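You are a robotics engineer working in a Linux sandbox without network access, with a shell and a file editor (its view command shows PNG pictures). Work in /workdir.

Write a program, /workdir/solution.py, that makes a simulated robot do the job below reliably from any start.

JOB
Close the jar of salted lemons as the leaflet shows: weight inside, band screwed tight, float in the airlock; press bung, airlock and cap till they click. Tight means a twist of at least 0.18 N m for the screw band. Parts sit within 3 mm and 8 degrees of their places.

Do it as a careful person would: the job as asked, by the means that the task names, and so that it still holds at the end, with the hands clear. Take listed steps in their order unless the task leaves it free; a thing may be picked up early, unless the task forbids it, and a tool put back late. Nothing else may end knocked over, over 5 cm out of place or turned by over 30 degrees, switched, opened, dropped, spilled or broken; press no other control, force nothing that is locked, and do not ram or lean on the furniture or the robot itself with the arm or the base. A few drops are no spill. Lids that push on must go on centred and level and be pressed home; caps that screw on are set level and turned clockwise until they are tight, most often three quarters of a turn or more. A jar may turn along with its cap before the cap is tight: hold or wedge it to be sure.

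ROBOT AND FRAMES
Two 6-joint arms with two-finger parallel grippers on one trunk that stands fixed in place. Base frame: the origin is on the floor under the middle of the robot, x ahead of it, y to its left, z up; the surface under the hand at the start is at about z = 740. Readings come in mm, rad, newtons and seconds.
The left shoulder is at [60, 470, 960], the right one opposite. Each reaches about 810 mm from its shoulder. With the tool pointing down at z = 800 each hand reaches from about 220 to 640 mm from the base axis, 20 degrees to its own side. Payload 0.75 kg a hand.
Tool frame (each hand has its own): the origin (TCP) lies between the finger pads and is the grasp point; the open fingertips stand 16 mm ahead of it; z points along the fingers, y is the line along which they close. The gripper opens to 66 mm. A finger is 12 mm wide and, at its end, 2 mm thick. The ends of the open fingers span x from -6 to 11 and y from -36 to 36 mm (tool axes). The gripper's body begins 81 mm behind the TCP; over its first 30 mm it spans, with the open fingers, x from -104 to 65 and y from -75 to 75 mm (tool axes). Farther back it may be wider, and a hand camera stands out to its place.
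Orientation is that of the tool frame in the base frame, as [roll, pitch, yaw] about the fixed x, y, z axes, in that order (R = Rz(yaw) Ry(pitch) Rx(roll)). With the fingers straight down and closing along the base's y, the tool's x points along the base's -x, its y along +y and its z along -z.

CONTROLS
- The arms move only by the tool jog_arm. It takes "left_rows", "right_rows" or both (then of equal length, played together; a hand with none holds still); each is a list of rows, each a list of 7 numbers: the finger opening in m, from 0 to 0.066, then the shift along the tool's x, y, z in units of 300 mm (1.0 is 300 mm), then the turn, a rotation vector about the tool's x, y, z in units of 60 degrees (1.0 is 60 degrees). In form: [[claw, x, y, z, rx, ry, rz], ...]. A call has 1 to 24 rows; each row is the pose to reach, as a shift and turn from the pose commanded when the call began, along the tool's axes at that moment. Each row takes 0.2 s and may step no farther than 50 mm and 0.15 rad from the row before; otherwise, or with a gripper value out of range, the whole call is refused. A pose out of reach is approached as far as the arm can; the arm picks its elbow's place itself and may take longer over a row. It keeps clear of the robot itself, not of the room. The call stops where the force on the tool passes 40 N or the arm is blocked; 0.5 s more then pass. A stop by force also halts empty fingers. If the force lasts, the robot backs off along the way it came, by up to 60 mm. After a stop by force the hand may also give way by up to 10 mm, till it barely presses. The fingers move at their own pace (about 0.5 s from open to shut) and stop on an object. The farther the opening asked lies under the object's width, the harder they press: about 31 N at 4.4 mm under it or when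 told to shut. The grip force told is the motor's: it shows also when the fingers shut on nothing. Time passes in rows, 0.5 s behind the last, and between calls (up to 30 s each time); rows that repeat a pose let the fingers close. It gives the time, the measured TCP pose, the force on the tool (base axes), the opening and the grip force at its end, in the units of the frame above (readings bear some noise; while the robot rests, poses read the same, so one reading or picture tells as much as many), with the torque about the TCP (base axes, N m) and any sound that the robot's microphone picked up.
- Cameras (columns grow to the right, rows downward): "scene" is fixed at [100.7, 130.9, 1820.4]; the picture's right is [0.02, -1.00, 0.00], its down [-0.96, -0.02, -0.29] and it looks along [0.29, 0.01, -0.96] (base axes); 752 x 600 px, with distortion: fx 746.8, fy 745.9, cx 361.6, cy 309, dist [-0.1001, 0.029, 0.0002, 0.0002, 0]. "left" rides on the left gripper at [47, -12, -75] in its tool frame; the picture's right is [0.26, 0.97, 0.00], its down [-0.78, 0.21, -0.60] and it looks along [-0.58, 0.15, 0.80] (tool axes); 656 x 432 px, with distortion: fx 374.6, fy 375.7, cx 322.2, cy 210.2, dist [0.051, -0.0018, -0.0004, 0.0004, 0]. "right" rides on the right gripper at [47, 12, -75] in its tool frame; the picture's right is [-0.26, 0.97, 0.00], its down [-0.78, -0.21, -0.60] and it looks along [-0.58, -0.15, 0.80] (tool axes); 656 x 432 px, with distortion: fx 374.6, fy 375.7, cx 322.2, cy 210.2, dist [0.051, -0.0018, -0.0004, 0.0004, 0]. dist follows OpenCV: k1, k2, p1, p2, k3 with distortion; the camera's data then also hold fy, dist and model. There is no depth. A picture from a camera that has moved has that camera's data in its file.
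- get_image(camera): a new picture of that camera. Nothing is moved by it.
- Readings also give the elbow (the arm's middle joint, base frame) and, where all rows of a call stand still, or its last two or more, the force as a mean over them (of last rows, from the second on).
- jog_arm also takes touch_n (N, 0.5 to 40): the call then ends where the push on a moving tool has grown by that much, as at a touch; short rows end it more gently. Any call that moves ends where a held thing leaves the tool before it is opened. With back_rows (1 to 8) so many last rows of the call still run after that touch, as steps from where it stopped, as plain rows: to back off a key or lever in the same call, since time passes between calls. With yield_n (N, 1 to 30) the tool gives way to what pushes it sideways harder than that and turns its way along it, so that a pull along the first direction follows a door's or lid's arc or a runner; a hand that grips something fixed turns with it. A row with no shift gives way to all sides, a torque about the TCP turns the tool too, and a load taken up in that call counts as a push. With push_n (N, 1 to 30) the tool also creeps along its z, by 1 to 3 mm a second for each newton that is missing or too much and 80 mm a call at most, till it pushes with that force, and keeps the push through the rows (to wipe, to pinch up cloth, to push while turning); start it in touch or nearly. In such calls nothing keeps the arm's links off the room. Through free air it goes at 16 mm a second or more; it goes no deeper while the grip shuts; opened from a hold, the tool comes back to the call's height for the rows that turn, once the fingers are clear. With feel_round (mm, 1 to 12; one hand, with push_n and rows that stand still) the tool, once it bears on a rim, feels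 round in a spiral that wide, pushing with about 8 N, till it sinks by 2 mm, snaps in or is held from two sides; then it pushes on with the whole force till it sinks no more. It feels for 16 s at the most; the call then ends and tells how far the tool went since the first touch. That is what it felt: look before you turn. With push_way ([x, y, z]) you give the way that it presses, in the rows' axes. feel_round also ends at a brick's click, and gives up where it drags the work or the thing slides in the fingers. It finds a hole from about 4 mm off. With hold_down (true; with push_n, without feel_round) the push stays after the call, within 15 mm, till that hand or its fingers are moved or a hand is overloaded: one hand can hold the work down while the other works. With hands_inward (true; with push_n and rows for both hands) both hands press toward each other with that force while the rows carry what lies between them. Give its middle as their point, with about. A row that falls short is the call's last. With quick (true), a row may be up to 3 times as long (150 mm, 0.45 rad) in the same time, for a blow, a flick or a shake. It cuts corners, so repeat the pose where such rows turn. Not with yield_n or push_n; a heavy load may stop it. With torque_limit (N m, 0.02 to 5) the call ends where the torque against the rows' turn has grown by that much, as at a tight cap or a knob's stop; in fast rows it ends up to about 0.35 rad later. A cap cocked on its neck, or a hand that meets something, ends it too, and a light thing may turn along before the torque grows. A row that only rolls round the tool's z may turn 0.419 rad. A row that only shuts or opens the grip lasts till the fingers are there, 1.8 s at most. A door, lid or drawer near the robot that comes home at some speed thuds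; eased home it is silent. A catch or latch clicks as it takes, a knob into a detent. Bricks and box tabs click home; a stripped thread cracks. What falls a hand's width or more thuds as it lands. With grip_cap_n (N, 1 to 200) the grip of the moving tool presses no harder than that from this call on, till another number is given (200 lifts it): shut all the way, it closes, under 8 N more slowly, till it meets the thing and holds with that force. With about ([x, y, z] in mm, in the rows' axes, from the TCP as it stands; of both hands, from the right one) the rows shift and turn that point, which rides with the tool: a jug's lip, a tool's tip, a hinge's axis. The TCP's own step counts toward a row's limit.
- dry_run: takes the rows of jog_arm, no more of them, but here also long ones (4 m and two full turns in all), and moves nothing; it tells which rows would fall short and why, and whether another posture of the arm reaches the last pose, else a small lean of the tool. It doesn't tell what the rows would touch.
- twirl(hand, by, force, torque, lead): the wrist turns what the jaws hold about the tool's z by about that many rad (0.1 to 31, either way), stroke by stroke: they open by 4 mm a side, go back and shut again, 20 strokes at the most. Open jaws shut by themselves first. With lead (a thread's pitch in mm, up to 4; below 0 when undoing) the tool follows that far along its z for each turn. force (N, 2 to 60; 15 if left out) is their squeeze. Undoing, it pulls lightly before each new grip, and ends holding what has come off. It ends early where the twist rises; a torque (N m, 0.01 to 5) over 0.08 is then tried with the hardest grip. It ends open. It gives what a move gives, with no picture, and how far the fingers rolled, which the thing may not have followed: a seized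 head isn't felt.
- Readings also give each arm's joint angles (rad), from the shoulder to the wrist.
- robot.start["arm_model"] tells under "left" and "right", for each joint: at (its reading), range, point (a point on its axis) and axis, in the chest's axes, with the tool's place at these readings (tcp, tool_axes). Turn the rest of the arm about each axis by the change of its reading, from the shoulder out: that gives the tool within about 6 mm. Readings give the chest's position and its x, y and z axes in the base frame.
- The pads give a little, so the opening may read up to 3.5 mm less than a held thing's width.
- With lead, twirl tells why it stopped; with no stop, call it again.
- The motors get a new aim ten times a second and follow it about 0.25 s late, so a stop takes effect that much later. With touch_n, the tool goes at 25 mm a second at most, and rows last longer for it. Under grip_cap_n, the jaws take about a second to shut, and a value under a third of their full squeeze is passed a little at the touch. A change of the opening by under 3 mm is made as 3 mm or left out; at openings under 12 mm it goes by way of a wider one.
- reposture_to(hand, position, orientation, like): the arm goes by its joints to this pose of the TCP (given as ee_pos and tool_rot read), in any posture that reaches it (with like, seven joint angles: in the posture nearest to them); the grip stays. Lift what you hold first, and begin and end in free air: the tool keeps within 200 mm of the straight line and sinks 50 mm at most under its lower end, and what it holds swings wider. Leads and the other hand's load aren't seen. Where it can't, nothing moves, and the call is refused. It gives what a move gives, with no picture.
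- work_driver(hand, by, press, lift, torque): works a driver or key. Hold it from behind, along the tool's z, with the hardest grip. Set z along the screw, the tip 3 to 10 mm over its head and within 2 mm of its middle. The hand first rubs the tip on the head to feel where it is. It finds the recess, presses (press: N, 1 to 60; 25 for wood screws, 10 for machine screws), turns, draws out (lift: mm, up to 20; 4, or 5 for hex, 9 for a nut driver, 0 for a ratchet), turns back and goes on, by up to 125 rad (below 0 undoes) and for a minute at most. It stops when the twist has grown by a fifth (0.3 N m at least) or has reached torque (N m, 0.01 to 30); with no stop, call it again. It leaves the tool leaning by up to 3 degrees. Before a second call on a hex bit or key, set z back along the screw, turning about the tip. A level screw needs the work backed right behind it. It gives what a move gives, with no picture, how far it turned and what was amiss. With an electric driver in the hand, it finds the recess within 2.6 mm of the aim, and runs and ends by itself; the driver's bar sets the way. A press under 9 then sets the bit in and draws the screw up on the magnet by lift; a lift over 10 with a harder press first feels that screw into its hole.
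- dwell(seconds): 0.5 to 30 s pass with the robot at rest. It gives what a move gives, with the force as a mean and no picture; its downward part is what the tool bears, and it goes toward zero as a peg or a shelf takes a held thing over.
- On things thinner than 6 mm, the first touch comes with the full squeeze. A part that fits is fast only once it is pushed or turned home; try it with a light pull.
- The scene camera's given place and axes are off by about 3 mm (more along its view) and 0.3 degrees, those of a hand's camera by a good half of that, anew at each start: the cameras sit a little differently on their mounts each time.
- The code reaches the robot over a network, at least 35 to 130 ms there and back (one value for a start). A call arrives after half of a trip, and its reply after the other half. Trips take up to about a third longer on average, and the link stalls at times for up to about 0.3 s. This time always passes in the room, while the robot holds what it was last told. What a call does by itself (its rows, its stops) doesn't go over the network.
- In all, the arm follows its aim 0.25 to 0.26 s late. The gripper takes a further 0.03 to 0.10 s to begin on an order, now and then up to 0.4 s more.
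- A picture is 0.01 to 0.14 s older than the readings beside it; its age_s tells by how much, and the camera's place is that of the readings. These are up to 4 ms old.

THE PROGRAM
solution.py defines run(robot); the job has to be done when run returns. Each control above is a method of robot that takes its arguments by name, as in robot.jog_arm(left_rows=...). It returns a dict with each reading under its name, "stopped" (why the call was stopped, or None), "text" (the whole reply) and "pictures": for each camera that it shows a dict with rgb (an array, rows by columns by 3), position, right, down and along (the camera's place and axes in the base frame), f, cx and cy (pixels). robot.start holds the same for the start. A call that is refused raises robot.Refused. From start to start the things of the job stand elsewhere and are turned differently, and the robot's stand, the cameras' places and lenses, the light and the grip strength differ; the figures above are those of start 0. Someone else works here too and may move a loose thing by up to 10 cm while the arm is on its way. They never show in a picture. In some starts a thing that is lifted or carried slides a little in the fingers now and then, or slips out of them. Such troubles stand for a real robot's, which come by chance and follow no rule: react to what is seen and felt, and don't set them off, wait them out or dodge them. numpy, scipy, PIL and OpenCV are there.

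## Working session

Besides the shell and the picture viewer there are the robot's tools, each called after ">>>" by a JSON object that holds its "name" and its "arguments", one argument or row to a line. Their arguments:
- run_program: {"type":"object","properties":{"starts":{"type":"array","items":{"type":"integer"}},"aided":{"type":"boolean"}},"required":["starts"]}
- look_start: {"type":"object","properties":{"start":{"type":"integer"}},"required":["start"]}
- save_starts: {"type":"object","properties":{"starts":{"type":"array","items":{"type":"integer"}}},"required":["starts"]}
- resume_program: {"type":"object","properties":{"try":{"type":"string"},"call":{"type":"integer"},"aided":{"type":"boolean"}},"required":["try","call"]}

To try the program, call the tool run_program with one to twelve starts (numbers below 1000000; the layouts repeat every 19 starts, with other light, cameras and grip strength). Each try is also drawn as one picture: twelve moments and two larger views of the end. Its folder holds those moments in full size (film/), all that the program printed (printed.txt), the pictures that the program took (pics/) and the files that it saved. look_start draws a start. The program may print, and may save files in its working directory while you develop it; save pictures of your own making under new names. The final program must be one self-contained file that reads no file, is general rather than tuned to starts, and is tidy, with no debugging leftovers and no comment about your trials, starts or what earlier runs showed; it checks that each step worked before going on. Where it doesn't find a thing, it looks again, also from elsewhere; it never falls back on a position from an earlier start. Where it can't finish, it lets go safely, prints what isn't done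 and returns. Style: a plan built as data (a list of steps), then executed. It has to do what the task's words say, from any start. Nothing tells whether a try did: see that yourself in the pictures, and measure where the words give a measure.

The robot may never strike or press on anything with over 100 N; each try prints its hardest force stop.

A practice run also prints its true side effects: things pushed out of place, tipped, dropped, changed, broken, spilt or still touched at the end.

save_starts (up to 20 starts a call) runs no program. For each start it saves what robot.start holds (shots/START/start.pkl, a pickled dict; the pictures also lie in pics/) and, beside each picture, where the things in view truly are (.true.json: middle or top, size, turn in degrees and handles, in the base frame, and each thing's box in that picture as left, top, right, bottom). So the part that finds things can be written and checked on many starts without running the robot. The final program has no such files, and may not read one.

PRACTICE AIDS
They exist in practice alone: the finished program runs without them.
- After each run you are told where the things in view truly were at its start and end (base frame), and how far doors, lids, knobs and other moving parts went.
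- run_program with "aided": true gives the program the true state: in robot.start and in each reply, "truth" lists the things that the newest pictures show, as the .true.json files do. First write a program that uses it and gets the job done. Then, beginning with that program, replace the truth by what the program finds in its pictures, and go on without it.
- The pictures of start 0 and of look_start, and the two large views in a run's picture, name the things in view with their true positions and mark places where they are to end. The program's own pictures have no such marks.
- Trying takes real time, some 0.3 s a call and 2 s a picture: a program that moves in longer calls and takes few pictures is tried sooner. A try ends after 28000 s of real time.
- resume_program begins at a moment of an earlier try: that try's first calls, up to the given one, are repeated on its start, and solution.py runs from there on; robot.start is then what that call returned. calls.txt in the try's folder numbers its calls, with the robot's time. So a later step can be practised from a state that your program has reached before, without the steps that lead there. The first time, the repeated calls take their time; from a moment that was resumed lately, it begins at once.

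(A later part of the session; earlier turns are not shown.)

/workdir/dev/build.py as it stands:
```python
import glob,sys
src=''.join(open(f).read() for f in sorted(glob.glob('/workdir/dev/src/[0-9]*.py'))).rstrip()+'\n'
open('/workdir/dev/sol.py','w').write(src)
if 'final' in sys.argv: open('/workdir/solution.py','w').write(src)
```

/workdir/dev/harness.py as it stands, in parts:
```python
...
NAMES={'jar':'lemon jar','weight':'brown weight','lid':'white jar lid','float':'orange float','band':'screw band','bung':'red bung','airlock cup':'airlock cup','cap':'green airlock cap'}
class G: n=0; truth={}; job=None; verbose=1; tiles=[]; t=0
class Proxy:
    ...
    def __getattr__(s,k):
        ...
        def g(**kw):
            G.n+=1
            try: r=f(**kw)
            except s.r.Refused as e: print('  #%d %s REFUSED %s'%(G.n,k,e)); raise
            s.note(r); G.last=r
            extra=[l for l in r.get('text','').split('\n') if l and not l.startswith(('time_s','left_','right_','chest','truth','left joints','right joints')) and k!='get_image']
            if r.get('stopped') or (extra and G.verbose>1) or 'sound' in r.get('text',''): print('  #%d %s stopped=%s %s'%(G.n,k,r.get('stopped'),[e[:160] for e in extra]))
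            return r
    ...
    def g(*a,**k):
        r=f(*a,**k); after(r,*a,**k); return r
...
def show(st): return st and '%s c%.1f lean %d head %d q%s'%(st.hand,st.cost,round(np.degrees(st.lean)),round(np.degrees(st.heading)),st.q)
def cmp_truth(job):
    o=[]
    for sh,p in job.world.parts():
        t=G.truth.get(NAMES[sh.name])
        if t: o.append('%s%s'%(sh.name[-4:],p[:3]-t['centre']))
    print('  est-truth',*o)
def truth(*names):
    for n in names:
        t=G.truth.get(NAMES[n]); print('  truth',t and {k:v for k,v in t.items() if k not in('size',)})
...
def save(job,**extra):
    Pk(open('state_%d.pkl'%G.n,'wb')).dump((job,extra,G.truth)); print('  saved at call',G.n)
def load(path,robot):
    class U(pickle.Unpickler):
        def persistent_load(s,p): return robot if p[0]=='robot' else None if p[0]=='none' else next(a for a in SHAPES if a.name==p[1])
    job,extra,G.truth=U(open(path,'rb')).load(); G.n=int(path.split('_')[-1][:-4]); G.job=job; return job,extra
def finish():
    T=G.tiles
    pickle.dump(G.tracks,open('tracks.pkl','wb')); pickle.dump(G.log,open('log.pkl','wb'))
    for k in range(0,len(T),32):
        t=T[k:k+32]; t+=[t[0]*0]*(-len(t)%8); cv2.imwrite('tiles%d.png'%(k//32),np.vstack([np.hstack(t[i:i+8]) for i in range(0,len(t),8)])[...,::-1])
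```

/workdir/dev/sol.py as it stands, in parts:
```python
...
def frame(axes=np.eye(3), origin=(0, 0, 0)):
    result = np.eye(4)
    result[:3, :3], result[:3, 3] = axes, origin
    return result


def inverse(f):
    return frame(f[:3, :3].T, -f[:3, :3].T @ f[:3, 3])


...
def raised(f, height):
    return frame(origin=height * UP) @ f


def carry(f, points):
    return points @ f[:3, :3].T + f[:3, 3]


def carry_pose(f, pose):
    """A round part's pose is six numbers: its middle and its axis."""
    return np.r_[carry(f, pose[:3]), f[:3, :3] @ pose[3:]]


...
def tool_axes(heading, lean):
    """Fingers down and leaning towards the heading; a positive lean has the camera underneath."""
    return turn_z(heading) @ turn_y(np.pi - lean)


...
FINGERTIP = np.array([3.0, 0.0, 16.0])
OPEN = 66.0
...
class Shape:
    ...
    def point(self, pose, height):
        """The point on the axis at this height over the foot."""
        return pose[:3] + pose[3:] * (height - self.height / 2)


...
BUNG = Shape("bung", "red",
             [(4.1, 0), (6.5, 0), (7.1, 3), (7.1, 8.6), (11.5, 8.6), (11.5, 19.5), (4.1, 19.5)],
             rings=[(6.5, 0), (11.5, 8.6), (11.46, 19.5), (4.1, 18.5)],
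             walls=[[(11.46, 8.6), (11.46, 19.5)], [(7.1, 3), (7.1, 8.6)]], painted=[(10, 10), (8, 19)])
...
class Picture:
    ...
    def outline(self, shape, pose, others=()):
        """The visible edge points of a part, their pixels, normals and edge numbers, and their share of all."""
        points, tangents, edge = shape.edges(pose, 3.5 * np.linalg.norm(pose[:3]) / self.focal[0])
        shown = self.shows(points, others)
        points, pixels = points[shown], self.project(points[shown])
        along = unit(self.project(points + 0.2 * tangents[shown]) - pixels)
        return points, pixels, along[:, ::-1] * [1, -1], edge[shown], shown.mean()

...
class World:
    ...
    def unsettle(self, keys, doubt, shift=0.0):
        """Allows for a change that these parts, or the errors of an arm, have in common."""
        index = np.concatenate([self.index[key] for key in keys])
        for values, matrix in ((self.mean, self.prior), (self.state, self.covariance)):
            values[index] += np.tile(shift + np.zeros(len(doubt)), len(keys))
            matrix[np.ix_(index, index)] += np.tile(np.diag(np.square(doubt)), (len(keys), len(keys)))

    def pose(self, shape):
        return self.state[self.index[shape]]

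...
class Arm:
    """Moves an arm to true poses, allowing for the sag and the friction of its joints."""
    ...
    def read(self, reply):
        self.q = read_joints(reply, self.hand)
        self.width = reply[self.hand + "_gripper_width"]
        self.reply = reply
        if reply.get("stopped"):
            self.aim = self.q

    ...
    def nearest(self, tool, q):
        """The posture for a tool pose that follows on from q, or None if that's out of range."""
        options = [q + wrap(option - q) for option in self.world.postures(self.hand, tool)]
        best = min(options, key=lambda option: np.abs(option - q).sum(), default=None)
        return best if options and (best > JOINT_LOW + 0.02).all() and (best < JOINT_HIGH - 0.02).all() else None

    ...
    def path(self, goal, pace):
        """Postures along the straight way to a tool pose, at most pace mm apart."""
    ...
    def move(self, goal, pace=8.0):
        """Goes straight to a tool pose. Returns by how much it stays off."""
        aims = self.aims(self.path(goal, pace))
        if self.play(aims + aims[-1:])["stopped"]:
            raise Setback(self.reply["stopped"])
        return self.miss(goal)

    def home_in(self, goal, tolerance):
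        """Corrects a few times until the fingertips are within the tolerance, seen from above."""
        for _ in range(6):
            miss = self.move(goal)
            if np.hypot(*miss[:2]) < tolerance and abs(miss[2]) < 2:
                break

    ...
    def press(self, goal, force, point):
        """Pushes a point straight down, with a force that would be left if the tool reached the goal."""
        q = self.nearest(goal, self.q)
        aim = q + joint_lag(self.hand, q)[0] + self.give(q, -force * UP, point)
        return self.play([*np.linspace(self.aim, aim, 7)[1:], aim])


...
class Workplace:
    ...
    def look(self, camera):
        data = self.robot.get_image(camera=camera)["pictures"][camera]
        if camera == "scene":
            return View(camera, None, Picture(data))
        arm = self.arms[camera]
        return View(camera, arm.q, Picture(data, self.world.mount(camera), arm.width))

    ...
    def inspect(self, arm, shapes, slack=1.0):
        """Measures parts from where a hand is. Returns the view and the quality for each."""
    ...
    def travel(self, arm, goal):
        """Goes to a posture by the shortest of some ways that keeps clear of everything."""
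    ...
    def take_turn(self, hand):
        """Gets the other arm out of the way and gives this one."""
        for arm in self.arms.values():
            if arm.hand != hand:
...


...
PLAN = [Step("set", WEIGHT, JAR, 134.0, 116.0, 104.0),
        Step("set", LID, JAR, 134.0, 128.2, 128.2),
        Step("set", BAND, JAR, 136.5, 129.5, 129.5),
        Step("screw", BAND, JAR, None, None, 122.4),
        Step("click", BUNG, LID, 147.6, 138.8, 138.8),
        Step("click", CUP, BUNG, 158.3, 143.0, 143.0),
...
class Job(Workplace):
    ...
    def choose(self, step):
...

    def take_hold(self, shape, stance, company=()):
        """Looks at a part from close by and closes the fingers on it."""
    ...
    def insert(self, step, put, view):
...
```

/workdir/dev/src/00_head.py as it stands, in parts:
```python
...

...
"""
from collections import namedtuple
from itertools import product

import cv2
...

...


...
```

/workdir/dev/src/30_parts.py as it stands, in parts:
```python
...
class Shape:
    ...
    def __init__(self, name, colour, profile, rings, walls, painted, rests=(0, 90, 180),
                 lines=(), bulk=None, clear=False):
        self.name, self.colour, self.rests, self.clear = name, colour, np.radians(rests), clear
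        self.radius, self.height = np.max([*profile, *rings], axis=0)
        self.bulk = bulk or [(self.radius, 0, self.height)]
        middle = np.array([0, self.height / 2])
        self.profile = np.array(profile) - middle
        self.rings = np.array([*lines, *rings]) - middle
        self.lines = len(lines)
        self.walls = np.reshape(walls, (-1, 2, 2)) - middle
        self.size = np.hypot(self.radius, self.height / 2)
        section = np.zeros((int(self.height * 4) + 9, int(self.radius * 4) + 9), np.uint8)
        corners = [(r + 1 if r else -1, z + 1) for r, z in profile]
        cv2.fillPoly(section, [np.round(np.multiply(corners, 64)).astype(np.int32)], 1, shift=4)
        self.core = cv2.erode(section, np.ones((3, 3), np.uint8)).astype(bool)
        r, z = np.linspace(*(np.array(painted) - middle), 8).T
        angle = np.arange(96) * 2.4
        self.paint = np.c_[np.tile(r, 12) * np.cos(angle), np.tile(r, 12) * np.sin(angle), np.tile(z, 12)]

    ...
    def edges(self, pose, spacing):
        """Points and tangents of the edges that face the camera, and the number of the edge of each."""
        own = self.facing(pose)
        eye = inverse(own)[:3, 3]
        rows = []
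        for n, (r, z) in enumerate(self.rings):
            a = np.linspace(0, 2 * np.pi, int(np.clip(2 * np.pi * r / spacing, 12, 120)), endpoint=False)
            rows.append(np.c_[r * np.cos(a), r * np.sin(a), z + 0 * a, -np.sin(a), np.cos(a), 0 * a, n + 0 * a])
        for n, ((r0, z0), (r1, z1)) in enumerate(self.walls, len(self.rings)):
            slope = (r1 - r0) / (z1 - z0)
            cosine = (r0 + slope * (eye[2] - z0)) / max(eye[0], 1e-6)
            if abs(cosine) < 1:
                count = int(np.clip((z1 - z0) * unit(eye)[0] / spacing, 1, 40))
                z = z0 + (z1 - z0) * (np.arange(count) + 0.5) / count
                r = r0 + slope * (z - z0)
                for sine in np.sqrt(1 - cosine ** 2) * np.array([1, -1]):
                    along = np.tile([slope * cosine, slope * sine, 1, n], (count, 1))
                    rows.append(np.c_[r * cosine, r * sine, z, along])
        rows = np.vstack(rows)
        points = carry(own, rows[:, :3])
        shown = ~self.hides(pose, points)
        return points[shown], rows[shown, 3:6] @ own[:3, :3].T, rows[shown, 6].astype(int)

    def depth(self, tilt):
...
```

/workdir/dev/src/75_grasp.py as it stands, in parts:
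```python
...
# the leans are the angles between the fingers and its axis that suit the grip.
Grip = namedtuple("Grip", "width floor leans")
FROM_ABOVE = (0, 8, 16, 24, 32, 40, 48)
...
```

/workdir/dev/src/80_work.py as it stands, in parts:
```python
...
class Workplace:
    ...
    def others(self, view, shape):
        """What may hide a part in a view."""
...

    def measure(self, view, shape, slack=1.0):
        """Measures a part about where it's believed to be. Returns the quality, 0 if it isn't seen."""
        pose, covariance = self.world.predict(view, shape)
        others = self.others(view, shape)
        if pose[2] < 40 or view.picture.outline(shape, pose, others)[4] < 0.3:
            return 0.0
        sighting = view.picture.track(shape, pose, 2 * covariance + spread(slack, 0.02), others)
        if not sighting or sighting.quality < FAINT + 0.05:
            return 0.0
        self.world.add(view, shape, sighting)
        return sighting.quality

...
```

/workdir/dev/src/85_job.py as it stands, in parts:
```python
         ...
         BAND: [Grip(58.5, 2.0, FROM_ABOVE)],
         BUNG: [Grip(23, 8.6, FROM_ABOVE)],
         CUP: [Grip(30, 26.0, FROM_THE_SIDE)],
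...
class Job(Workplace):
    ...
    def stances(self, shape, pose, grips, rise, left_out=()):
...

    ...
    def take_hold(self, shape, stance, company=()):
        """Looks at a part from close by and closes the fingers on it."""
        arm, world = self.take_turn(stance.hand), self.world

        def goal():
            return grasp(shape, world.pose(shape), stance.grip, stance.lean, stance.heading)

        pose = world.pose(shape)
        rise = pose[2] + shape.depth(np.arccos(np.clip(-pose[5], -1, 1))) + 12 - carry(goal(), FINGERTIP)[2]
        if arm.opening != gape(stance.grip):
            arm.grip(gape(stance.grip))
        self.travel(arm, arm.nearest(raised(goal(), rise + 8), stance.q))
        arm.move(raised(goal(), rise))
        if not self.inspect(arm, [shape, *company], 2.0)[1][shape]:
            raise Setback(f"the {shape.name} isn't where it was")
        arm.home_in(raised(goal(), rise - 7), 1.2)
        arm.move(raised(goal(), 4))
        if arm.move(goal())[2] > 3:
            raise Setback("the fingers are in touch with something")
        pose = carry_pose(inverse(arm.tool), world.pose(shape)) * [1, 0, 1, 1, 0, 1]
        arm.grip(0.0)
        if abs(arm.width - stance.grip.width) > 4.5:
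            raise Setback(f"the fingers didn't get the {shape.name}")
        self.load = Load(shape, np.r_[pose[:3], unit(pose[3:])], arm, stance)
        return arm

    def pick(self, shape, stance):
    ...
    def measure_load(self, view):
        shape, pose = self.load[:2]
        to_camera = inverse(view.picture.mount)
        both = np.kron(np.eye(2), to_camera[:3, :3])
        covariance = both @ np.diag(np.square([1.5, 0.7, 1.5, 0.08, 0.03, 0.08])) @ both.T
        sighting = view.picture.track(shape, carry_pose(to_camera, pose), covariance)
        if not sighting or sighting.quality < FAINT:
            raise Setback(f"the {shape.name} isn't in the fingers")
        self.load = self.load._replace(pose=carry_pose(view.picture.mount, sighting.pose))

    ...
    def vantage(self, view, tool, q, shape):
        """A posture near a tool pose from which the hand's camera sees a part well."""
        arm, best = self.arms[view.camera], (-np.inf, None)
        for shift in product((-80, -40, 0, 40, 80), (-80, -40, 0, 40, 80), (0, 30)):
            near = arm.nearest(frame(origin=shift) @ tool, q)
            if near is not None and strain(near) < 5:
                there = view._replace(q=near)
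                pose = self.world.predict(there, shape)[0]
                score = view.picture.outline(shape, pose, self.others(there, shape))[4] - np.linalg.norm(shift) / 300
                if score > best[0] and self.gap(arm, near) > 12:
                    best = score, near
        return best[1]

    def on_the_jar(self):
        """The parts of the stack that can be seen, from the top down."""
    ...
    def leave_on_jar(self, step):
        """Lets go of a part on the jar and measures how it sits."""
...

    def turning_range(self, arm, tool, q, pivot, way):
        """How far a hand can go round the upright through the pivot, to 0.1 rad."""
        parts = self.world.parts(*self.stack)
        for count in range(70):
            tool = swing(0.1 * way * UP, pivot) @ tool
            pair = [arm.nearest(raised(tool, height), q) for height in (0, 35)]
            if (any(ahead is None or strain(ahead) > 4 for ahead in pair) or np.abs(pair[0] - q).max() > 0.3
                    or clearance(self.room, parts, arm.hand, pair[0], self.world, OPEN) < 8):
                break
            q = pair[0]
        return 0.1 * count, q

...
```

```bash
cd /workdir; ls runs/018_start22/film runs/018_start22/pics | tail -42 | tr '\n' ' '; head -20 runs/018_start22/printed.txt | cut -c1-180
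```

```text
053_left.json 053_left.png 059_left.json 059_left.png 066_left.json 066_left.png 073_left.json 073_left.png 078_left.json 078_left.png 082_left.json 082_left.png 086_left.json 086_left.png 092_left.json 092_left.png 100_right.json 100_right.png 112_right.json 112_right.png 117_right.json 117_right.png 121_right.json 121_right.png 145_right.json 145_right.png 150_right.json 150_right.png 156_left.json 156_left.png 168_left.json 168_left.png 179_left.json 179_left.png 190_left.json 190_left.png 201_left.json 201_left.png 208_left.json 208_left.png 217_left.json 217_left.png   est-truth jar[3.1 0.5 0. ] bung[ 1.8  0.5 -0.3] cap[ 3.9 -0.9  0.5] band[ 3.2 -0.4 -0.3] loat[2.9 0.2 0. ] ight[ 2.2  1.1 -0.7] lid[ 3.4  0.  -0.5]  cup[ 2.3  0.8 -0.9]
weight left c0.0 lean 8 head 350 q[0.2 0.4 2.1 0.  0.5 0.1] | left c0.0 lean 8 head 300 q[ 1.   0.7  1.1  0.   1.2 -0. ]
in #45 pos [-1.2  0.1 11.1] F [ 2.  -4.7  4.2] Tz -0.05 [([367.0, 1.0, 865.0], -14.0), ([368.0, 1.0, 807.0], 124.0)]
  #51 see weight q0.50 sh1.00 d(tool) [ 0.7 -1.  -1.2] tilt [ 0.3  0.1 -0. ] rng 140
  #51 see jar q0.42 sh0.68 d(tool) [-0.4  0.7  0.6] tilt [ 0.1 -0.1 -0. ] rng 186
  left (np.float64(0.5016304397444867), array([-1.4,  0.1,  1.1, -0. ,  0. , -0. ]))
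  est-truth jar[ 3.2  0.2 -0. ] bung[ 1.8  0.2 -0.3] cap[ 3.9 -1.2  0.5] band[ 3.1 -0.6 -0.3] loat[ 2.8 -0.   0. ] lid[ 3.3 -0.2 -0.5]  cup[ 2.2  0.6 -1. ] ight[2.8 0.4 0.5]
lid left c0.2 lean 16 head 290 q[ 0.7  0.9  1.1  0.2  0.9 -0.5] | left c0.0 lean 16 head 300 q[ 1.   0.6  1.2  0.   1.  -0. ]
in #73 pos [-0.   0.6  1.3] F [-8.6 13.4  1.4] Tz -0.07 [([369.0, 2.0, 879.0], 48.0), ([368.0, 1.0, 807.0], 124.0)]
  #79 see lid q0.63 sh0.85 d(tool) [-0.4  0.4 -0.4] tilt [ 0.3 -0.1 -0.1] rng 129
  left (np.float64(0.6292986572645618), array([ 0.3,  0. ,  0.3, -0. ,  0. , -0. ]))
  est-truth jar[ 3.6  0.3 -0. ] bung[ 1.8  0.2 -0.3] cap[ 3.9 -1.1  0.5] band[ 3.  -0.5 -0.3] loat[2.8 0.  0. ]  cup[ 2.2  0.6 -0.9] ight[3.1 0.5 0.5] lid[ 2.8  0.5 -0.8]
band right c0.1 lean 16 head 30 q[ 0.4  0.9  1.1  0.1  0.8 -0.1] | right c0.0 lean 16 head 50 q[1.  0.6 1.3 0.  1.  0.1]
in #123 pos [-0.5  0.3  0.7] F [-11.  -15.2   1.6] Tz 0.09 [([368.0, 2.0, 879.0], 117.0), ([368.0, 2.0, 808.0], 124.0)]
  #129 see band q0.59 sh0.79 d(tool) [1.1 0.5 0. ] tilt [-0.  -0.2  0. ] rng 120
  #129 see lid q0.76 sh0.49 d(tool) [ 1.3  0.4 -1.7] tilt [-0.9 -0.3  0.3] rng 117
  left (np.float64(0.5875841395848168), array([ 0.2,  0.3, -0.6,  0. , -0. , -0. ]))
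  est-truth jar[ 3.2 -1.9 -0. ] bung[ 2.2 -0.1 -0.3] cap[ 4.9 -1.2  0.5] loat[ 3.4 -0.3  0. ]  cup[ 2.7  0.3 -0.9] ight[ 2.8 -0.7  0.5] lid[ 3.3 -1.2  0.3] band[ 3.4 -1.6 -0.2]
turn left c0.6 lean 8 head 420 q[ 1.   0.9  0.7 -0.1  1.6  2.1]
tw 4.30 #143 pos [ 0.4  0.2 -2.8] F [-10.2  13.7  10.8] Tz -0.03 [([368.0, 2.0, 875.0], -129.0), ([368.0, 2.0, 807.0], 124.0)]
```

View /workdir/runs/018_start22/film.png

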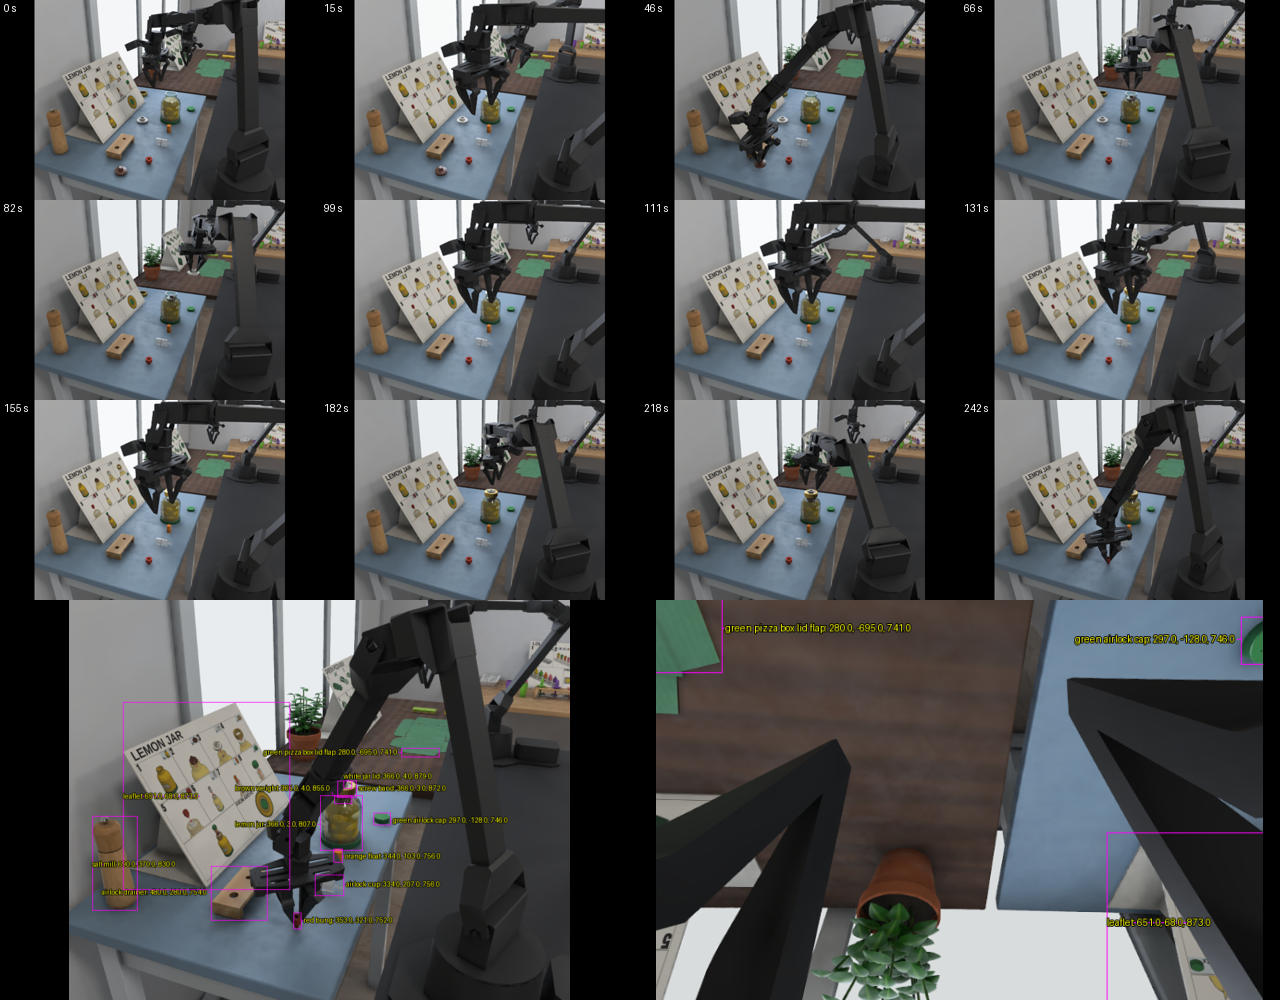

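```bash
cd /workdir; tail -22 runs/018_start22/calls.txt; cut -d' ' -f4 runs/018_start22/calls.txt | sort | uniq -c
```

```text
171 217.8 s reposture_to
172 219.0 s jog_arm
173 219.1 s get_image
174 220.2 s jog_arm
175 221.3 s jog_arm
176 222.3 s jog_arm
177 223.6 s jog_arm
178 224.6 s jog_arm
179 227.8 s jog_arm
180 227.9 s get_image
181 228.8 s jog_arm
182 230.0 s jog_arm
183 231.5 s jog_arm
184 233.3 s jog_arm
185 234.4 s reposture_to
186 236.9 s reposture_to
187 237.9 s jog_arm
188 237.9 s get_image
189 239.0 s jog_arm
190 240.1 s jog_arm
191 241.1 s jog_arm
192 242.4 s jog_arm
     34 get_image
    114 jog_arm
     44 reposture_to
```

```bash
cd /workdir; cat > solution.py <<'E'
import sys; sys.path.insert(0,'/workdir/dev')
from harness import *
def run(robot):
    robot=Proxy(robot); G.verbose=1
    try:
        job,_=load('/workdir/runs/018_start22/state_183.pkl',robot); step=PLAN[4]
        cost,take,put=job.choose(step); g=Arm.grip
        def grip(arm,w,**k): return g(arm,w,**(dict(grip_cap_n=6) if w==0 else {}))
        Arm.grip=grip; arm=job.arms[take.hand]
        try: job.take_hold(BUNG,take)
        except Setback as e: print(e)
        arm.move(raised(arm.tool,30)); ims=[]
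        for f in (6,9,12,16,20,25,200):
            g(arm,0,grip_cap_n=f); g(arm,0); v=job.look(arm.hand); ims.append(cv2.resize(v.picture.rgb[150:350,220:420],None,fx=1.6,fy=1.6)); print(f,G.truth['red bung']['centre'])
        cv2.imwrite('/workdir/tmp/a.png' if 0 else 'a.png',np.vstack([np.hstack(ims[:4]),np.hstack(ims[3:])])[...,::-1])
    finally: finish()
E
```

```text
(no output)
```

>>> {"name": "resume_program", "arguments": {
  "try": "018_start22",
  "call": 183,
  "aided": true
}}

```text
start 22: the program ran to its end; ended at 265 s after 34 calls; force stops 0; side effects: fj bung is still touched; picture: runs/019_start22/film.png
truly, at the start (base frame, mm): lemon jar middle [368.0, 1.0, 807.0], turned 124.0 degrees; brown weight middle [421.0, 395.0, 751.0], turned 25.0 degrees; white jar lid middle [484.0, 59.0, 750.0], turned 43.0 degrees; orange float middle [344.0, 103.0, 756.0], turned -117.0 degrees; screw band middle [600.0, -219.0, 749.0], turned 96.0 degrees; red bung middle [351.0, 321.0, 750.0], turned -52.0 degrees; airlock cup middle [334.0, 207.0, 756.0], turned 1.0 degrees; green airlock cap middle [297.0, -128.0, 746.0], turned 76.0 degrees; airlock drainer middle [480.0, 280.0, 754.0], turned -90.0 degrees; leaflet middle [651.0, 68.0, 873.0], turned -91.0 degrees; salt mill middle [690.0, 370.0, 830.0], turned -90.0 degrees
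truly, at the end (base frame, mm): lemon jar middle [366.0, 3.0, 807.0], turned 123.0 degrees; brown weight middle [365.0, 4.0, 855.0], turned -15.0 degrees; white jar lid middle [366.0, 4.0, 879.0], turned 45.0 degrees; orange float middle [344.0, 103.0, 756.0], turned -117.0 degrees; screw band middle [366.0, 3.0, 872.0], turned -72.0 degrees; red bung middle [353.0, 317.0, 783.0], turned -50.0 degrees; airlock cup middle [334.0, 207.0, 756.0], turned 1.0 degrees; green airlock cap middle [297.0, -128.0, 746.0], turned 76.0 degrees; airlock drainer middle [480.0, 280.0, 754.0], turned -90.0 degrees; salt mill middle [690.0, 370.0, 830.0], turned -90.0 degrees; leaflet middle [651.0, 68.0, 873.0], turned -91.0 degrees; green pizza box lid flap middle [280.0, -695.0, 741.0], turned to 0.0 degrees (shut 90.0, open 0.0)
truly, parts that move: green pizza box lid flap turns from 90 (shut) to 0 (open) degrees: 0 at the start, 0 to 0 on the way, 0 at the end
  #188 see bung q0.80 sh1.00 d(tool) [ 0.4 -0.7  0.6] tilt [ 0.4 -0.  -0.1] rng 122
  #195 grip width 18.2 force 5.3
the fingers didn't get the bung
  #197 grip width 18.2 force 5.4
  #198 grip width 18.2 force 5.9
6 [351.0, 318.0, 780.0]
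  #200 grip width 18.2 force 5.9
  #201 grip width 18.2 force 5.4
9 [352.0, 318.0, 781.0]
  #203 grip width 16.7 force 9.5
  #204 grip width 16.7 force 9.3
12 [352.0, 318.0, 782.0]
  #206 grip width 15.4 force 15.1
  #207 grip width 15.4 force 15.0
16 [352.0, 318.0, 782.0]
  #209 grip width 14.6 force 18.2
  #210 grip width 14.6 force 17.5
20 [353.0, 318.0, 783.0]
  #212 grip width 13.5 force 25.5
  #213 grip width 13.5 force 25.1
25 [353.0, 317.0, 783.0]
  #215 grip width 13.5 force 25.3
  #216 grip width 13.5 force 24.8
200 [353.0, 317.0, 783.0]
```

View /workdir/runs/019_start22/a.png

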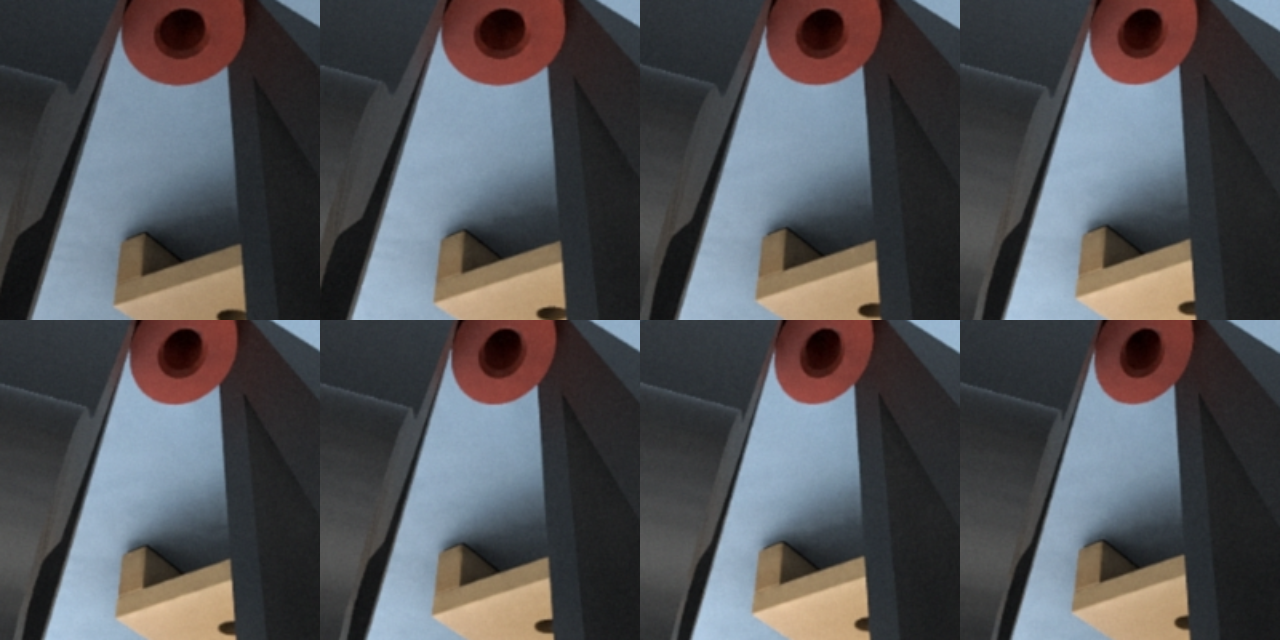

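```bash
cd /workdir; python - <<'E'
p='/workdir/dev/src/30_parts.py'; s=open(p).read()
s=s.replace("        self.lines = len(lines)\n","        self.lines, self.squash = len(lines), np.eye(3)\n")
s=s.replace('''        return points[shown], rows[shown, 3:6] @ own[:3, :3].T, rows[shown, 6].astype(int)
''','''        return (pose[:3] + (points[shown] - pose[:3]) @ self.squash, rows[shown, 3:6] @ own[:3, :3].T @ self.squash,
                rows[shown, 6].astype(int))

    def squashed(self, direction, share):
        """The same part, squeezed to a share of its width in one direction."""
        other = copy(self)
        other.squash = np.eye(3) - (1 - share) * np.outer(direction, direction)
        return other
''')
open(p,'w').write(s)
p='/workdir/dev/src/00_head.py'; s=open(p).read()
s=s.replace("from itertools","from copy import copy\nfrom itertools")
open(p,'w').write(s)
p='/workdir/dev/src/75_grasp.py'; s=open(p).read()
s=s.replace('''Grip = namedtuple("Grip", "width floor leans")''','''Grip = namedtuple("Grip", "width floor leans force", defaults=[200])''')
open(p,'w').write(s)
p='/workdir/dev/src/85_job.py'; s=open(p).read()
s=s.replace("Grip(23, 8.6, FROM_ABOVE)","Grip(23, 9.5, FROM_ABOVE, 6)")
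s=s.replace('''        arm.grip(0.0)
        if abs(arm.width - stance.grip.width) > 4.5:''','''        arm.grip(0.0, grip_cap_n=stance.grip.force)
        if not -8 < arm.width - stance.grip.width < 2:''')
s=s.replace('''        shape, pose = self.load[:2]
        to_camera = inverse(view.picture.mount)
''','''        shape, pose, arm, stance = self.load
        to_camera = inverse(view.picture.mount)
        shape = shape.squashed(to_camera[:3, 1], min(1.0, (arm.width + 1.5) / stance.grip.width))
''')
open(p,'w').write(s)
E
python dev/build.py; cat > solution.py <<'E'
import sys; sys.path.insert(0,'/workdir/dev')
from harness import *
def run(robot):
    robot=Proxy(robot); G.verbose=1
    try:
        job,_=load('/workdir/runs/018_start22/state_183.pkl',robot)
        def st(lab,arm,pose,names):
            p=carry_pose(arm.tool,job.load.pose) if job.load else carry(arm.tool,FINGERTIP); r=arm.reply; h=arm.hand
            print(lab,'#%d'%G.n,'pos',p[:3]-pose[:3],'F',np.array(r[h+'_ft_force']),end=' ')
            robot.get_image(camera=h); print([G.truth[NAMES[n]]['centre'] for n in names])
        for step in PLAN[4:5]:
            cost,take,put=job.choose(step); print(step.shape.name,show(take),'|',show(put))
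            view=job.pick(step.shape,take); arm=job.load.arm
            G.verbose=2
            try: goal=job.insert(step,put,view)
            except Setback as e: print(e); break
            seat=job.seat(step,step.seat); names=(step.shape.name,'jar')
            st('in',arm,seat,names); save(job,put=put); G.verbose=1
            for f in (4,8,12,16,20):
                arm.press(arm.tool,f,seat[:3]); st('press%d'%f,arm,seat,names)
            print('  left',job.leave_on_jar(step)); cmp_truth(job)
        save(job)
    finally: finish()
E
```

```text
(no output)
```

>>> {"name": "resume_program", "arguments": {
  "try": "018_start22",
  "call": 183,
  "aided": true
}}

```text
start 22: the program ran to its end; ended at 276 s after 41 calls; force stops 0; side effects: none; picture: runs/020_start22/film.png
truly, at the start (base frame, mm): lemon jar middle [368.0, 1.0, 807.0], turned 124.0 degrees; brown weight middle [421.0, 395.0, 751.0], turned 25.0 degrees; white jar lid middle [484.0, 59.0, 750.0], turned 43.0 degrees; orange float middle [344.0, 103.0, 756.0], turned -117.0 degrees; screw band middle [600.0, -219.0, 749.0], turned 96.0 degrees; red bung middle [351.0, 321.0, 750.0], turned -52.0 degrees; airlock cup middle [334.0, 207.0, 756.0], turned 1.0 degrees; green airlock cap middle [297.0, -128.0, 746.0], turned 76.0 degrees; airlock drainer middle [480.0, 280.0, 754.0], turned -90.0 degrees; leaflet middle [651.0, 68.0, 873.0], turned -91.0 degrees; salt mill middle [690.0, 370.0, 830.0], turned -90.0 degrees
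truly, at the end (base frame, mm): lemon jar middle [366.0, 3.0, 807.0], turned 123.0 degrees; brown weight middle [365.0, 4.0, 855.0], turned -15.0 degrees; white jar lid middle [366.0, 4.0, 879.0], turned 45.0 degrees; orange float middle [344.0, 103.0, 756.0], turned -117.0 degrees; screw band middle [366.0, 3.0, 872.0], turned -72.0 degrees; red bung middle [366.0, 4.0, 891.0], turned -60.0 degrees; airlock cup middle [334.0, 207.0, 756.0], turned 1.0 degrees; green airlock cap middle [297.0, -128.0, 746.0], turned 76.0 degrees; leaflet middle [651.0, 68.0, 873.0], turned -91.0 degrees; airlock drainer middle [480.0, 280.0, 754.0], turned -90.0 degrees; green pizza box lid flap middle [280.0, -695.0, 741.0], turned to 0.0 degrees (shut 90.0, open 0.0)
truly, parts that move: green pizza box lid flap turns from 90 (shut) to 0 (open) degrees: 0 at the start, 0 to 0 on the way, 0 at the end
bung left c0.0 lean 8 head 310 q[ 0.4  0.3  2.3  0.2  0.4 -0.5] | left c0.0 lean 8 head 300 q[ 1.   0.7  1.   0.   1.3 -0. ]
  #188 see bung q0.80 sh1.00 d(tool) [ 0.1 -0.6  0.7] tilt [ 0.4 -0.  -0.1] rng 123
  #193 grip width 18.4 force 5.8
  #195 see bung q0.71 sh0.81 d(tool) [0.9 0.2 0.2] tilt [ 0.4  0.5 -0. ] rng 104
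  #197 travel left gap 25.0
  #198 see band q0.63 sh0.52 d(tool) [ 2.1 -0.2 -0.8] tilt [ 1.6 -0.6 -0.2] rng 148
  #198 see bung q0.75 sh0.81 d(tool) [-0.  -0.   0.1] tilt [ 0.1  0.1 -0. ] rng 104
  #199 move z181.3 off [0.1 0.9 2.6] F [ 14.9 -20.4   1.4]
  #200 move z169.3 off [-0.3 -1.5 -1.6] F [ 0.6 -1.5  3.3]
  #201 see band q0.59 sh0.55 d(tool) [ 0.3 -0.1 -0.3] tilt [-0.   0.1  0. ] rng 133
  #201 see bung q0.75 sh0.82 d(tool) [ 0.2 -0.  -0.6] tilt [-0.3 -0.4  0. ] rng 103
  #202 move z163.2 off [-1.3 -0.8 -2.8] F [ 13.7 -21.1   0.9]
  #203 move z163.2 off [-0.8  0.8 -2.5] F [ 2.3 -4.6 -6.7]
  #204 move z163.2 off [-0.1  0.6  2.2] F [ 12.8 -19.7  -0.1]
  #205 move z163.2 off [-1.3  0.1 -0.8] F [-0.6  2.3  2.8]
  #206 move z163.2 off [-0.1 -1.1  0.5] F [-0.3 -0.9  1.5]
  #207 move z163.2 off [ 1.9  0.9 -0.7] F [ 11.1 -16.    0. ]
  #208 move z156.2 off [0.  0.7 0.6] F [ 13.9 -21.   -0.1]
in #208 pos [0.  0.7 4.9] F [ 13.9 -21.   -0.1] [[366.0, 4.0, 896.0], [366.0, 3.0, 807.0]]
  saved at call 209
press4 #210 pos [0.1 1.  4.4] F [-3.   3.8 -0.6] [[366.0, 4.0, 895.0], [366.0, 3.0, 807.0]]
press8 #212 pos [-0.1  1.3  3.4] F [0.5 0.4 3.3] [[366.0, 4.0, 895.0], [366.0, 3.0, 807.0]]
press12 #214 pos [-0.8  2.1  0.1] F [ 3.2 -5.1  6.8] [[366.0, 5.0, 891.0], [366.0, 4.0, 808.0]]
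press16 #216 pos [-1.3  2.7 -3.2] F [  8.5 -13.4  14.9] [[366.0, 4.0, 891.0], [366.0, 3.0, 807.0]]
press20 #218 pos [-1.2  2.6 -3.4] F [ 1.3 -2.5 16.8] [[366.0, 4.0, 891.0], [366.0, 3.0, 807.0]]
  #224 see bung q0.82 sh1.00 d(tool) [0.3 0.6 0.8] tilt [ 0.1 -0.2 -0. ] rng 123
  #224 see band q0.62 sh0.85 d(tool) [ 0.  -0.1 -0. ] tilt [-1.3  0.3  0.1] rng 139
  left (np.float64(0.8223623598996256), array([ 0.3,  0.3, -0.4, -0. ,  0. , -0. ]))
  est-truth jar[ 4.2 -0.4 -0. ] cap[ 5.  -1.3  0.5] loat[ 3.5 -0.5  0. ]  cup[ 2.7  0.1 -0.9] ight[ 3.8 -1.2  0.5] lid[ 4.2 -1.5  0.4] band[ 4.2 -0.3 -0.7] bung[ 4.5 -1.1 -1.2]
  saved at call 224
```

```bash
cd /workdir; python - <<'E'
p='/workdir/dev/src/80_work.py'; s=open(p).read()
s=s.replace("[4] < 0.3:","[4] < 0.2:")
open(p,'w').write(s)
p='/workdir/dev/src/85_job.py'; s=open(p).read()
s=s.replace('''                score = view.picture.outline(shape, pose, self.others(there, shape))[4] - np.linalg.norm(shift) / 300
''','''                share = view.picture.outline(shape, pose, self.others(there, shape))[4]
                score = np.log(share + 0.02) - np.linalg.norm(shift) / 150
''')
open(p,'w').write(s)
E
python dev/build.py; cat > solution.py <<'E'
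import sys; sys.path.insert(0,'/workdir/dev')
from harness import *
def run(robot):
    robot=Proxy(robot); G.verbose=1
    try:
        job,ex=load('/workdir/runs/020_start22/state_209.pkl',robot); put=ex['put']; step=PLAN[4]; arm=job.load.arm; seat=job.seat(step,step.seat)
        for f in (8,12,16):
            r=arm.press(arm.tool,f,seat[:3]); print([l[:100] for l in r['text'].split('\n') if not l.startswith(('left_','right_'))],[k for k in r if not k.startswith(('left_','right_'))])
    finally: finish()
E
```

```text
(no output)
```

>>> {"name": "resume_program", "arguments": {
  "try": "020_start22",
  "call": 209,
  "aided": true
}}

```text
start 22: the program ran to its end; ended at 266 s after 3 calls; force stops 0; side effects: fj lid is still touched; fj bung is still touched; picture: runs/021_start22/film.png
truly, at the start (base frame, mm): lemon jar middle [368.0, 1.0, 807.0], turned 124.0 degrees; brown weight middle [421.0, 395.0, 751.0], turned 25.0 degrees; white jar lid middle [484.0, 59.0, 750.0], turned 43.0 degrees; orange float middle [344.0, 103.0, 756.0], turned -117.0 degrees; screw band middle [600.0, -219.0, 749.0], turned 96.0 degrees; red bung middle [351.0, 321.0, 750.0], turned -52.0 degrees; airlock cup middle [334.0, 207.0, 756.0], turned 1.0 degrees; green airlock cap middle [297.0, -128.0, 746.0], turned 76.0 degrees; airlock drainer middle [480.0, 280.0, 754.0], turned -90.0 degrees; leaflet middle [651.0, 68.0, 873.0], turned -91.0 degrees; salt mill middle [690.0, 370.0, 830.0], turned -90.0 degrees
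truly, at the end (base frame, mm): lemon jar middle [366.0, 3.0, 807.0], turned 123.0 degrees; brown weight middle [365.0, 4.0, 855.0], turned -15.0 degrees; white jar lid middle [366.0, 4.0, 879.0], turned 45.0 degrees; orange float middle [344.0, 103.0, 756.0], turned -117.0 degrees; screw band middle [366.0, 3.0, 872.0], turned -72.0 degrees; red bung middle [366.0, 4.0, 891.0], turned -60.0 degrees; airlock cup middle [334.0, 207.0, 756.0], turned 1.0 degrees; green airlock cap middle [297.0, -128.0, 746.0], turned 76.0 degrees; leaflet middle [651.0, 68.0, 873.0], turned -91.0 degrees; airlock drainer middle [480.0, 280.0, 754.0], turned -90.0 degrees; green pizza box lid flap middle [280.0, -695.0, 741.0], turned to 0.0 degrees (shut 90.0, open 0.0)
truly, parts that move: green pizza box lid flap turns from 90 (shut) to 0 (open) degrees: 0 at the start, 0 to 0 on the way, 0 at the end
['time_s: 262.6', "left joints allow a turn about the tool's z of: [2.967, -2.967]", 'chest position: [-0.0, -0.1, 960.2]', 'chest axes: [[1.0, 0.0, 0.0], [0.0, 1.0, 0.0001], [0.0, -0.0001, 1.0]]'] ['stopped', 'text', 'time_s', "left joints allow a turn about the tool's z of", 'chest position', 'chest axes', 'truth', 'pictures']
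['time_s: 264.5', "left joints allow a turn about the tool's z of: [2.967, -2.967]", 'chest position: [-0.0, -0.1, 960.2]', 'chest axes: [[1.0, 0.0, 0.0], [0.0, 1.0, 0.0001], [0.0, -0.0001, 1.0]]'] ['stopped', 'text', 'time_s', "left joints allow a turn about the tool's z of", 'chest position', 'chest axes', 'truth', 'pictures']
['time_s: 266.5', "left joints allow a turn about the tool's z of: [2.967, -2.967]", 'chest position: [-0.1, 0.0, 960.2]', 'chest axes: [[1.0, 0.0, 0.0001], [0.0, 1.0, 0.0001], [-0.0001, -0.0001, 1.0]]'] ['stopped', 'text', 'time_s', "left joints allow a turn about the tool's z of", 'chest position', 'chest axes', 'truth', 'pictures']
```

```bash
cd /workdir; python - <<'E'
p='/workdir/dev/src/85_job.py'; s=open(p).read()
s=s.replace('''    def turning_range(self''','''    def over_top(self, shape, gap):
        """Sets the fingertips, this far apart, on top of a part on the jar. Returns the arm and the point."""
        grip = Grip(gap - 16, shape.height, FROM_ABOVE)
        stance = min(self.stances(shape, self.world.pose(shape), [grip], 30, self.stack),
                     key=lambda option: option.cost + (option.lean / 0.3) ** 2)
        arm = self.take_turn(stance.hand)
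        axes = tool_axes(stance.heading, stance.lean)
        corner = FINGERTIP + [5 * np.sign(stance.lean), 0, 0]

        def goal(height):
            return frame(axes, shape.point(self.world.pose(shape), shape.height + height) - axes @ corner)

        self.travel(arm, arm.nearest(goal(25), stance.q))
        arm.move(goal(15))
        self.inspect(arm, self.on_the_jar())
        arm.grip(gap)
        arm.home_in(goal(4), 1.0)
        arm.move(goal(-1), 2)
        return arm, carry(arm.tool, corner)

    def turning_range(self''')
open(p,'w').write(s)
p='/workdir/dev/harness.py'; s=open(p).read()
s=s.replace("""if l and not l.startswith(('time_s','left_','right_','chest','truth','left joints','right joints')) and k!='get_image']""","""if l and not l.startswith(('time_s','left_','right_','chest','truth','left joints','right joints','stopped in')) and k!='get_image']""")
s=s.replace("""if r.get('stopped') or (extra and G.verbose>1) or 'sound' in r.get('text',''): print('  #%d %s stopped=%s %s'%(G.n,k,r.get('stopped'),[e[:160] for e in extra]))""","""if r.get('stopped') or extra: print('  #%d %s %s %s'%(G.n,k,(r.get('stopped') or '').replace('; the commanded pose is now the measured one',''),[e[:160] for e in extra]))""")
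open(p,'w').write(s)
E
python dev/build.py; cat > solution.py <<'E'
import sys; sys.path.insert(0,'/workdir/dev')
from harness import *
def run(robot):
    robot=Proxy(robot); G.verbose=1
    try:
        job,ex=load('/workdir/runs/020_start22/state_224.pkl',robot)
        def st(lab,arm,pose,names):
            p=carry_pose(arm.tool,job.load.pose) if job.load else carry(arm.tool,FINGERTIP); r=arm.reply; h=arm.hand
            print(lab,'#%d'%G.n,'pos',p[:3]-pose[:3],'F',np.array(r[h+'_ft_force']),end=' ')
            robot.get_image(camera=h); print([G.truth[NAMES[n]]['centre'] for n in names])
        arm,pt=job.over_top(BUNG,12); T=arm.tool
        for f in (8,14,20,26,32):
            r=arm.press(T,f,pt); st('top%d'%f,arm,pt,('bung','jar'))
        arm.move(raised(T,20)); arm.grip(OPEN); job.world.unsettle([BUNG],[.5,.5,2,.02,.02,0]); job.inspect(arm,job.on_the_jar()); print(job.world.pose(BUNG)-job.seat(PLAN[4],PLAN[4].seat)); cmp_truth(job)
        save(job)
        for step in PLAN[5:6]:
            cost,take,put=job.choose(step); print(step.shape.name,show(take),'|',show(put))
            view=job.pick(step.shape,take); arm=job.load.arm
            try: goal=job.insert(step,put,view)
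            except Setback as e: print(e); break
            seat=job.seat(step,step.seat); names=(step.shape.name,'jar')
            st('in',arm,seat,names); save(job,put=put); G.verbose=1
            arm.move(goal,3); st('goal',arm,seat,names)
            for f in (8,14,20,26,32):
                arm.press(arm.tool,f,seat[:3]); st('press%d'%f,arm,seat,names)
            print('  left',job.leave_on_jar(step)); cmp_truth(job)
        save(job)
    finally: finish()
E
```

```text
(no output)
```

>>> {"name": "resume_program", "arguments": {
  "try": "020_start22",
  "call": 224,
  "aided": true
}}

```text
start 22: the program crashed; ended at 314 s after 32 calls; force stops 1, the hardest at 40 N; side effects: fj airlock is still touched; picture: runs/022_start22/film.png
truly, at the start (base frame, mm): lemon jar middle [368.0, 1.0, 807.0], turned 124.0 degrees; brown weight middle [421.0, 395.0, 751.0], turned 25.0 degrees; white jar lid middle [484.0, 59.0, 750.0], turned 43.0 degrees; orange float middle [344.0, 103.0, 756.0], turned -117.0 degrees; screw band middle [600.0, -219.0, 749.0], turned 96.0 degrees; red bung middle [351.0, 321.0, 750.0], turned -52.0 degrees; airlock cup middle [334.0, 207.0, 756.0], turned 1.0 degrees; green airlock cap middle [297.0, -128.0, 746.0], turned 76.0 degrees; airlock drainer middle [480.0, 280.0, 754.0], turned -90.0 degrees; leaflet middle [651.0, 68.0, 873.0], turned -91.0 degrees; salt mill middle [690.0, 370.0, 830.0], turned -90.0 degrees
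truly, at the end (base frame, mm): lemon jar middle [366.0, 3.0, 807.0], turned 123.0 degrees; brown weight middle [365.0, 4.0, 855.0], turned -15.0 degrees; white jar lid middle [366.0, 4.0, 879.0], turned 45.0 degrees; orange float middle [344.0, 103.0, 756.0], turned -117.0 degrees; screw band middle [366.0, 3.0, 872.0], turned -72.0 degrees; red bung middle [366.0, 4.0, 890.0], turned -60.0 degrees; airlock cup middle [332.0, 208.0, 791.0], turned -89.0 degrees; green airlock cap middle [297.0, -128.0, 746.0], turned 76.0 degrees; airlock drainer middle [480.0, 280.0, 754.0], turned -90.0 degrees; leaflet middle [651.0, 68.0, 873.0], turned -91.0 degrees; salt mill middle [690.0, 370.0, 830.0], turned -90.0 degrees; green pizza box lid flap middle [280.0, -695.0, 741.0], turned to 0.0 degrees (shut 90.0, open 0.0)
truly, parts that move: green pizza box lid flap turns from 90 (shut) to 0 (open) degrees: 0 at the start, 0 to 0 on the way, 0 at the end
0.3 0.5 0.5] | left c0.0 lean 90 head 300 q[ 0.9  0.6  2.1 -0.1 -1.1  0.1]
  #244 jog_arm  ['stops so far: 1, the hardest at 40 N']
  #245 reposture_to  ['stops so far: 1, the hardest at 40 N']
  #246 reposture_to  ['stops so far: 1, the hardest at 40 N']
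  #247 jog_arm  ['stops so far: 1, the hardest at 40 N']
  #248 see airlock cup q0.41 sh0.95 d(tool) [-0.2 -0.4 -0.4] tilt [ 0.   0.1 -1.2] rng 126
  #249 jog_arm  ['stops so far: 1, the hardest at 40 N']
  #250 jog_arm  ['stops so far: 1, the hardest at 40 N']
  #251 jog_arm  ['stops so far: 1, the hardest at 40 N']
  #252 jog_arm  ['stops so far: 1, the hardest at 40 N']
  #253 jog_arm  ['stops so far: 1, the hardest at 40 N']
  #253 grip width 30.0 force 33.3
  #254 jog_arm  ['stops so far: 1, the hardest at 40 N']
  #255 see airlock cup q0.31 sh1.00 d(tool) [-0.3  0.  -1.2] tilt [ 0.  -0.1  0.7] rng 97
  #256 reposture_to REFUSED it found no way there; nothing moved
Traceback (most recent call last):
  File "solution.py", line 19, in run
    try: goal=job.insert(step,put,view)
              ~~~~~~~~~~^^^^^^^^^^^^^^^
  File "/workdir/dev/sol.py", line 1279, in insert
    self.travel(arm, self.vantage(view, goal(step.entry + 25), put.q, top))
    ~~~~~~~~~~~^^^^^^^^^^^^^^^^^^^^^^^^^^^^^^^^^^^^^^^^^^^^^^^^^^^^^^^^^^^^
  File "/workdir/dev/harness.py", line 25, in g
    r=f(*a,**k); after(r,*a,**k); return r
  File "/workdir/dev/sol.py", line 1142, in travel
    arm.swing_to(q)
    ~~~~~~~~~~~~^^^
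  File "/workdir/dev/sol.py", line 926, in swing_to
    self.read(self.robot.reposture_to(
              ~~~~~~~~~~~~~~~~~~~~~~~^
  File "/workdir/dev/harness.py", line 15, in g
    try: r=f(**kw)
           ~^^^^^^
Refused: it found no way there; nothing moved
```

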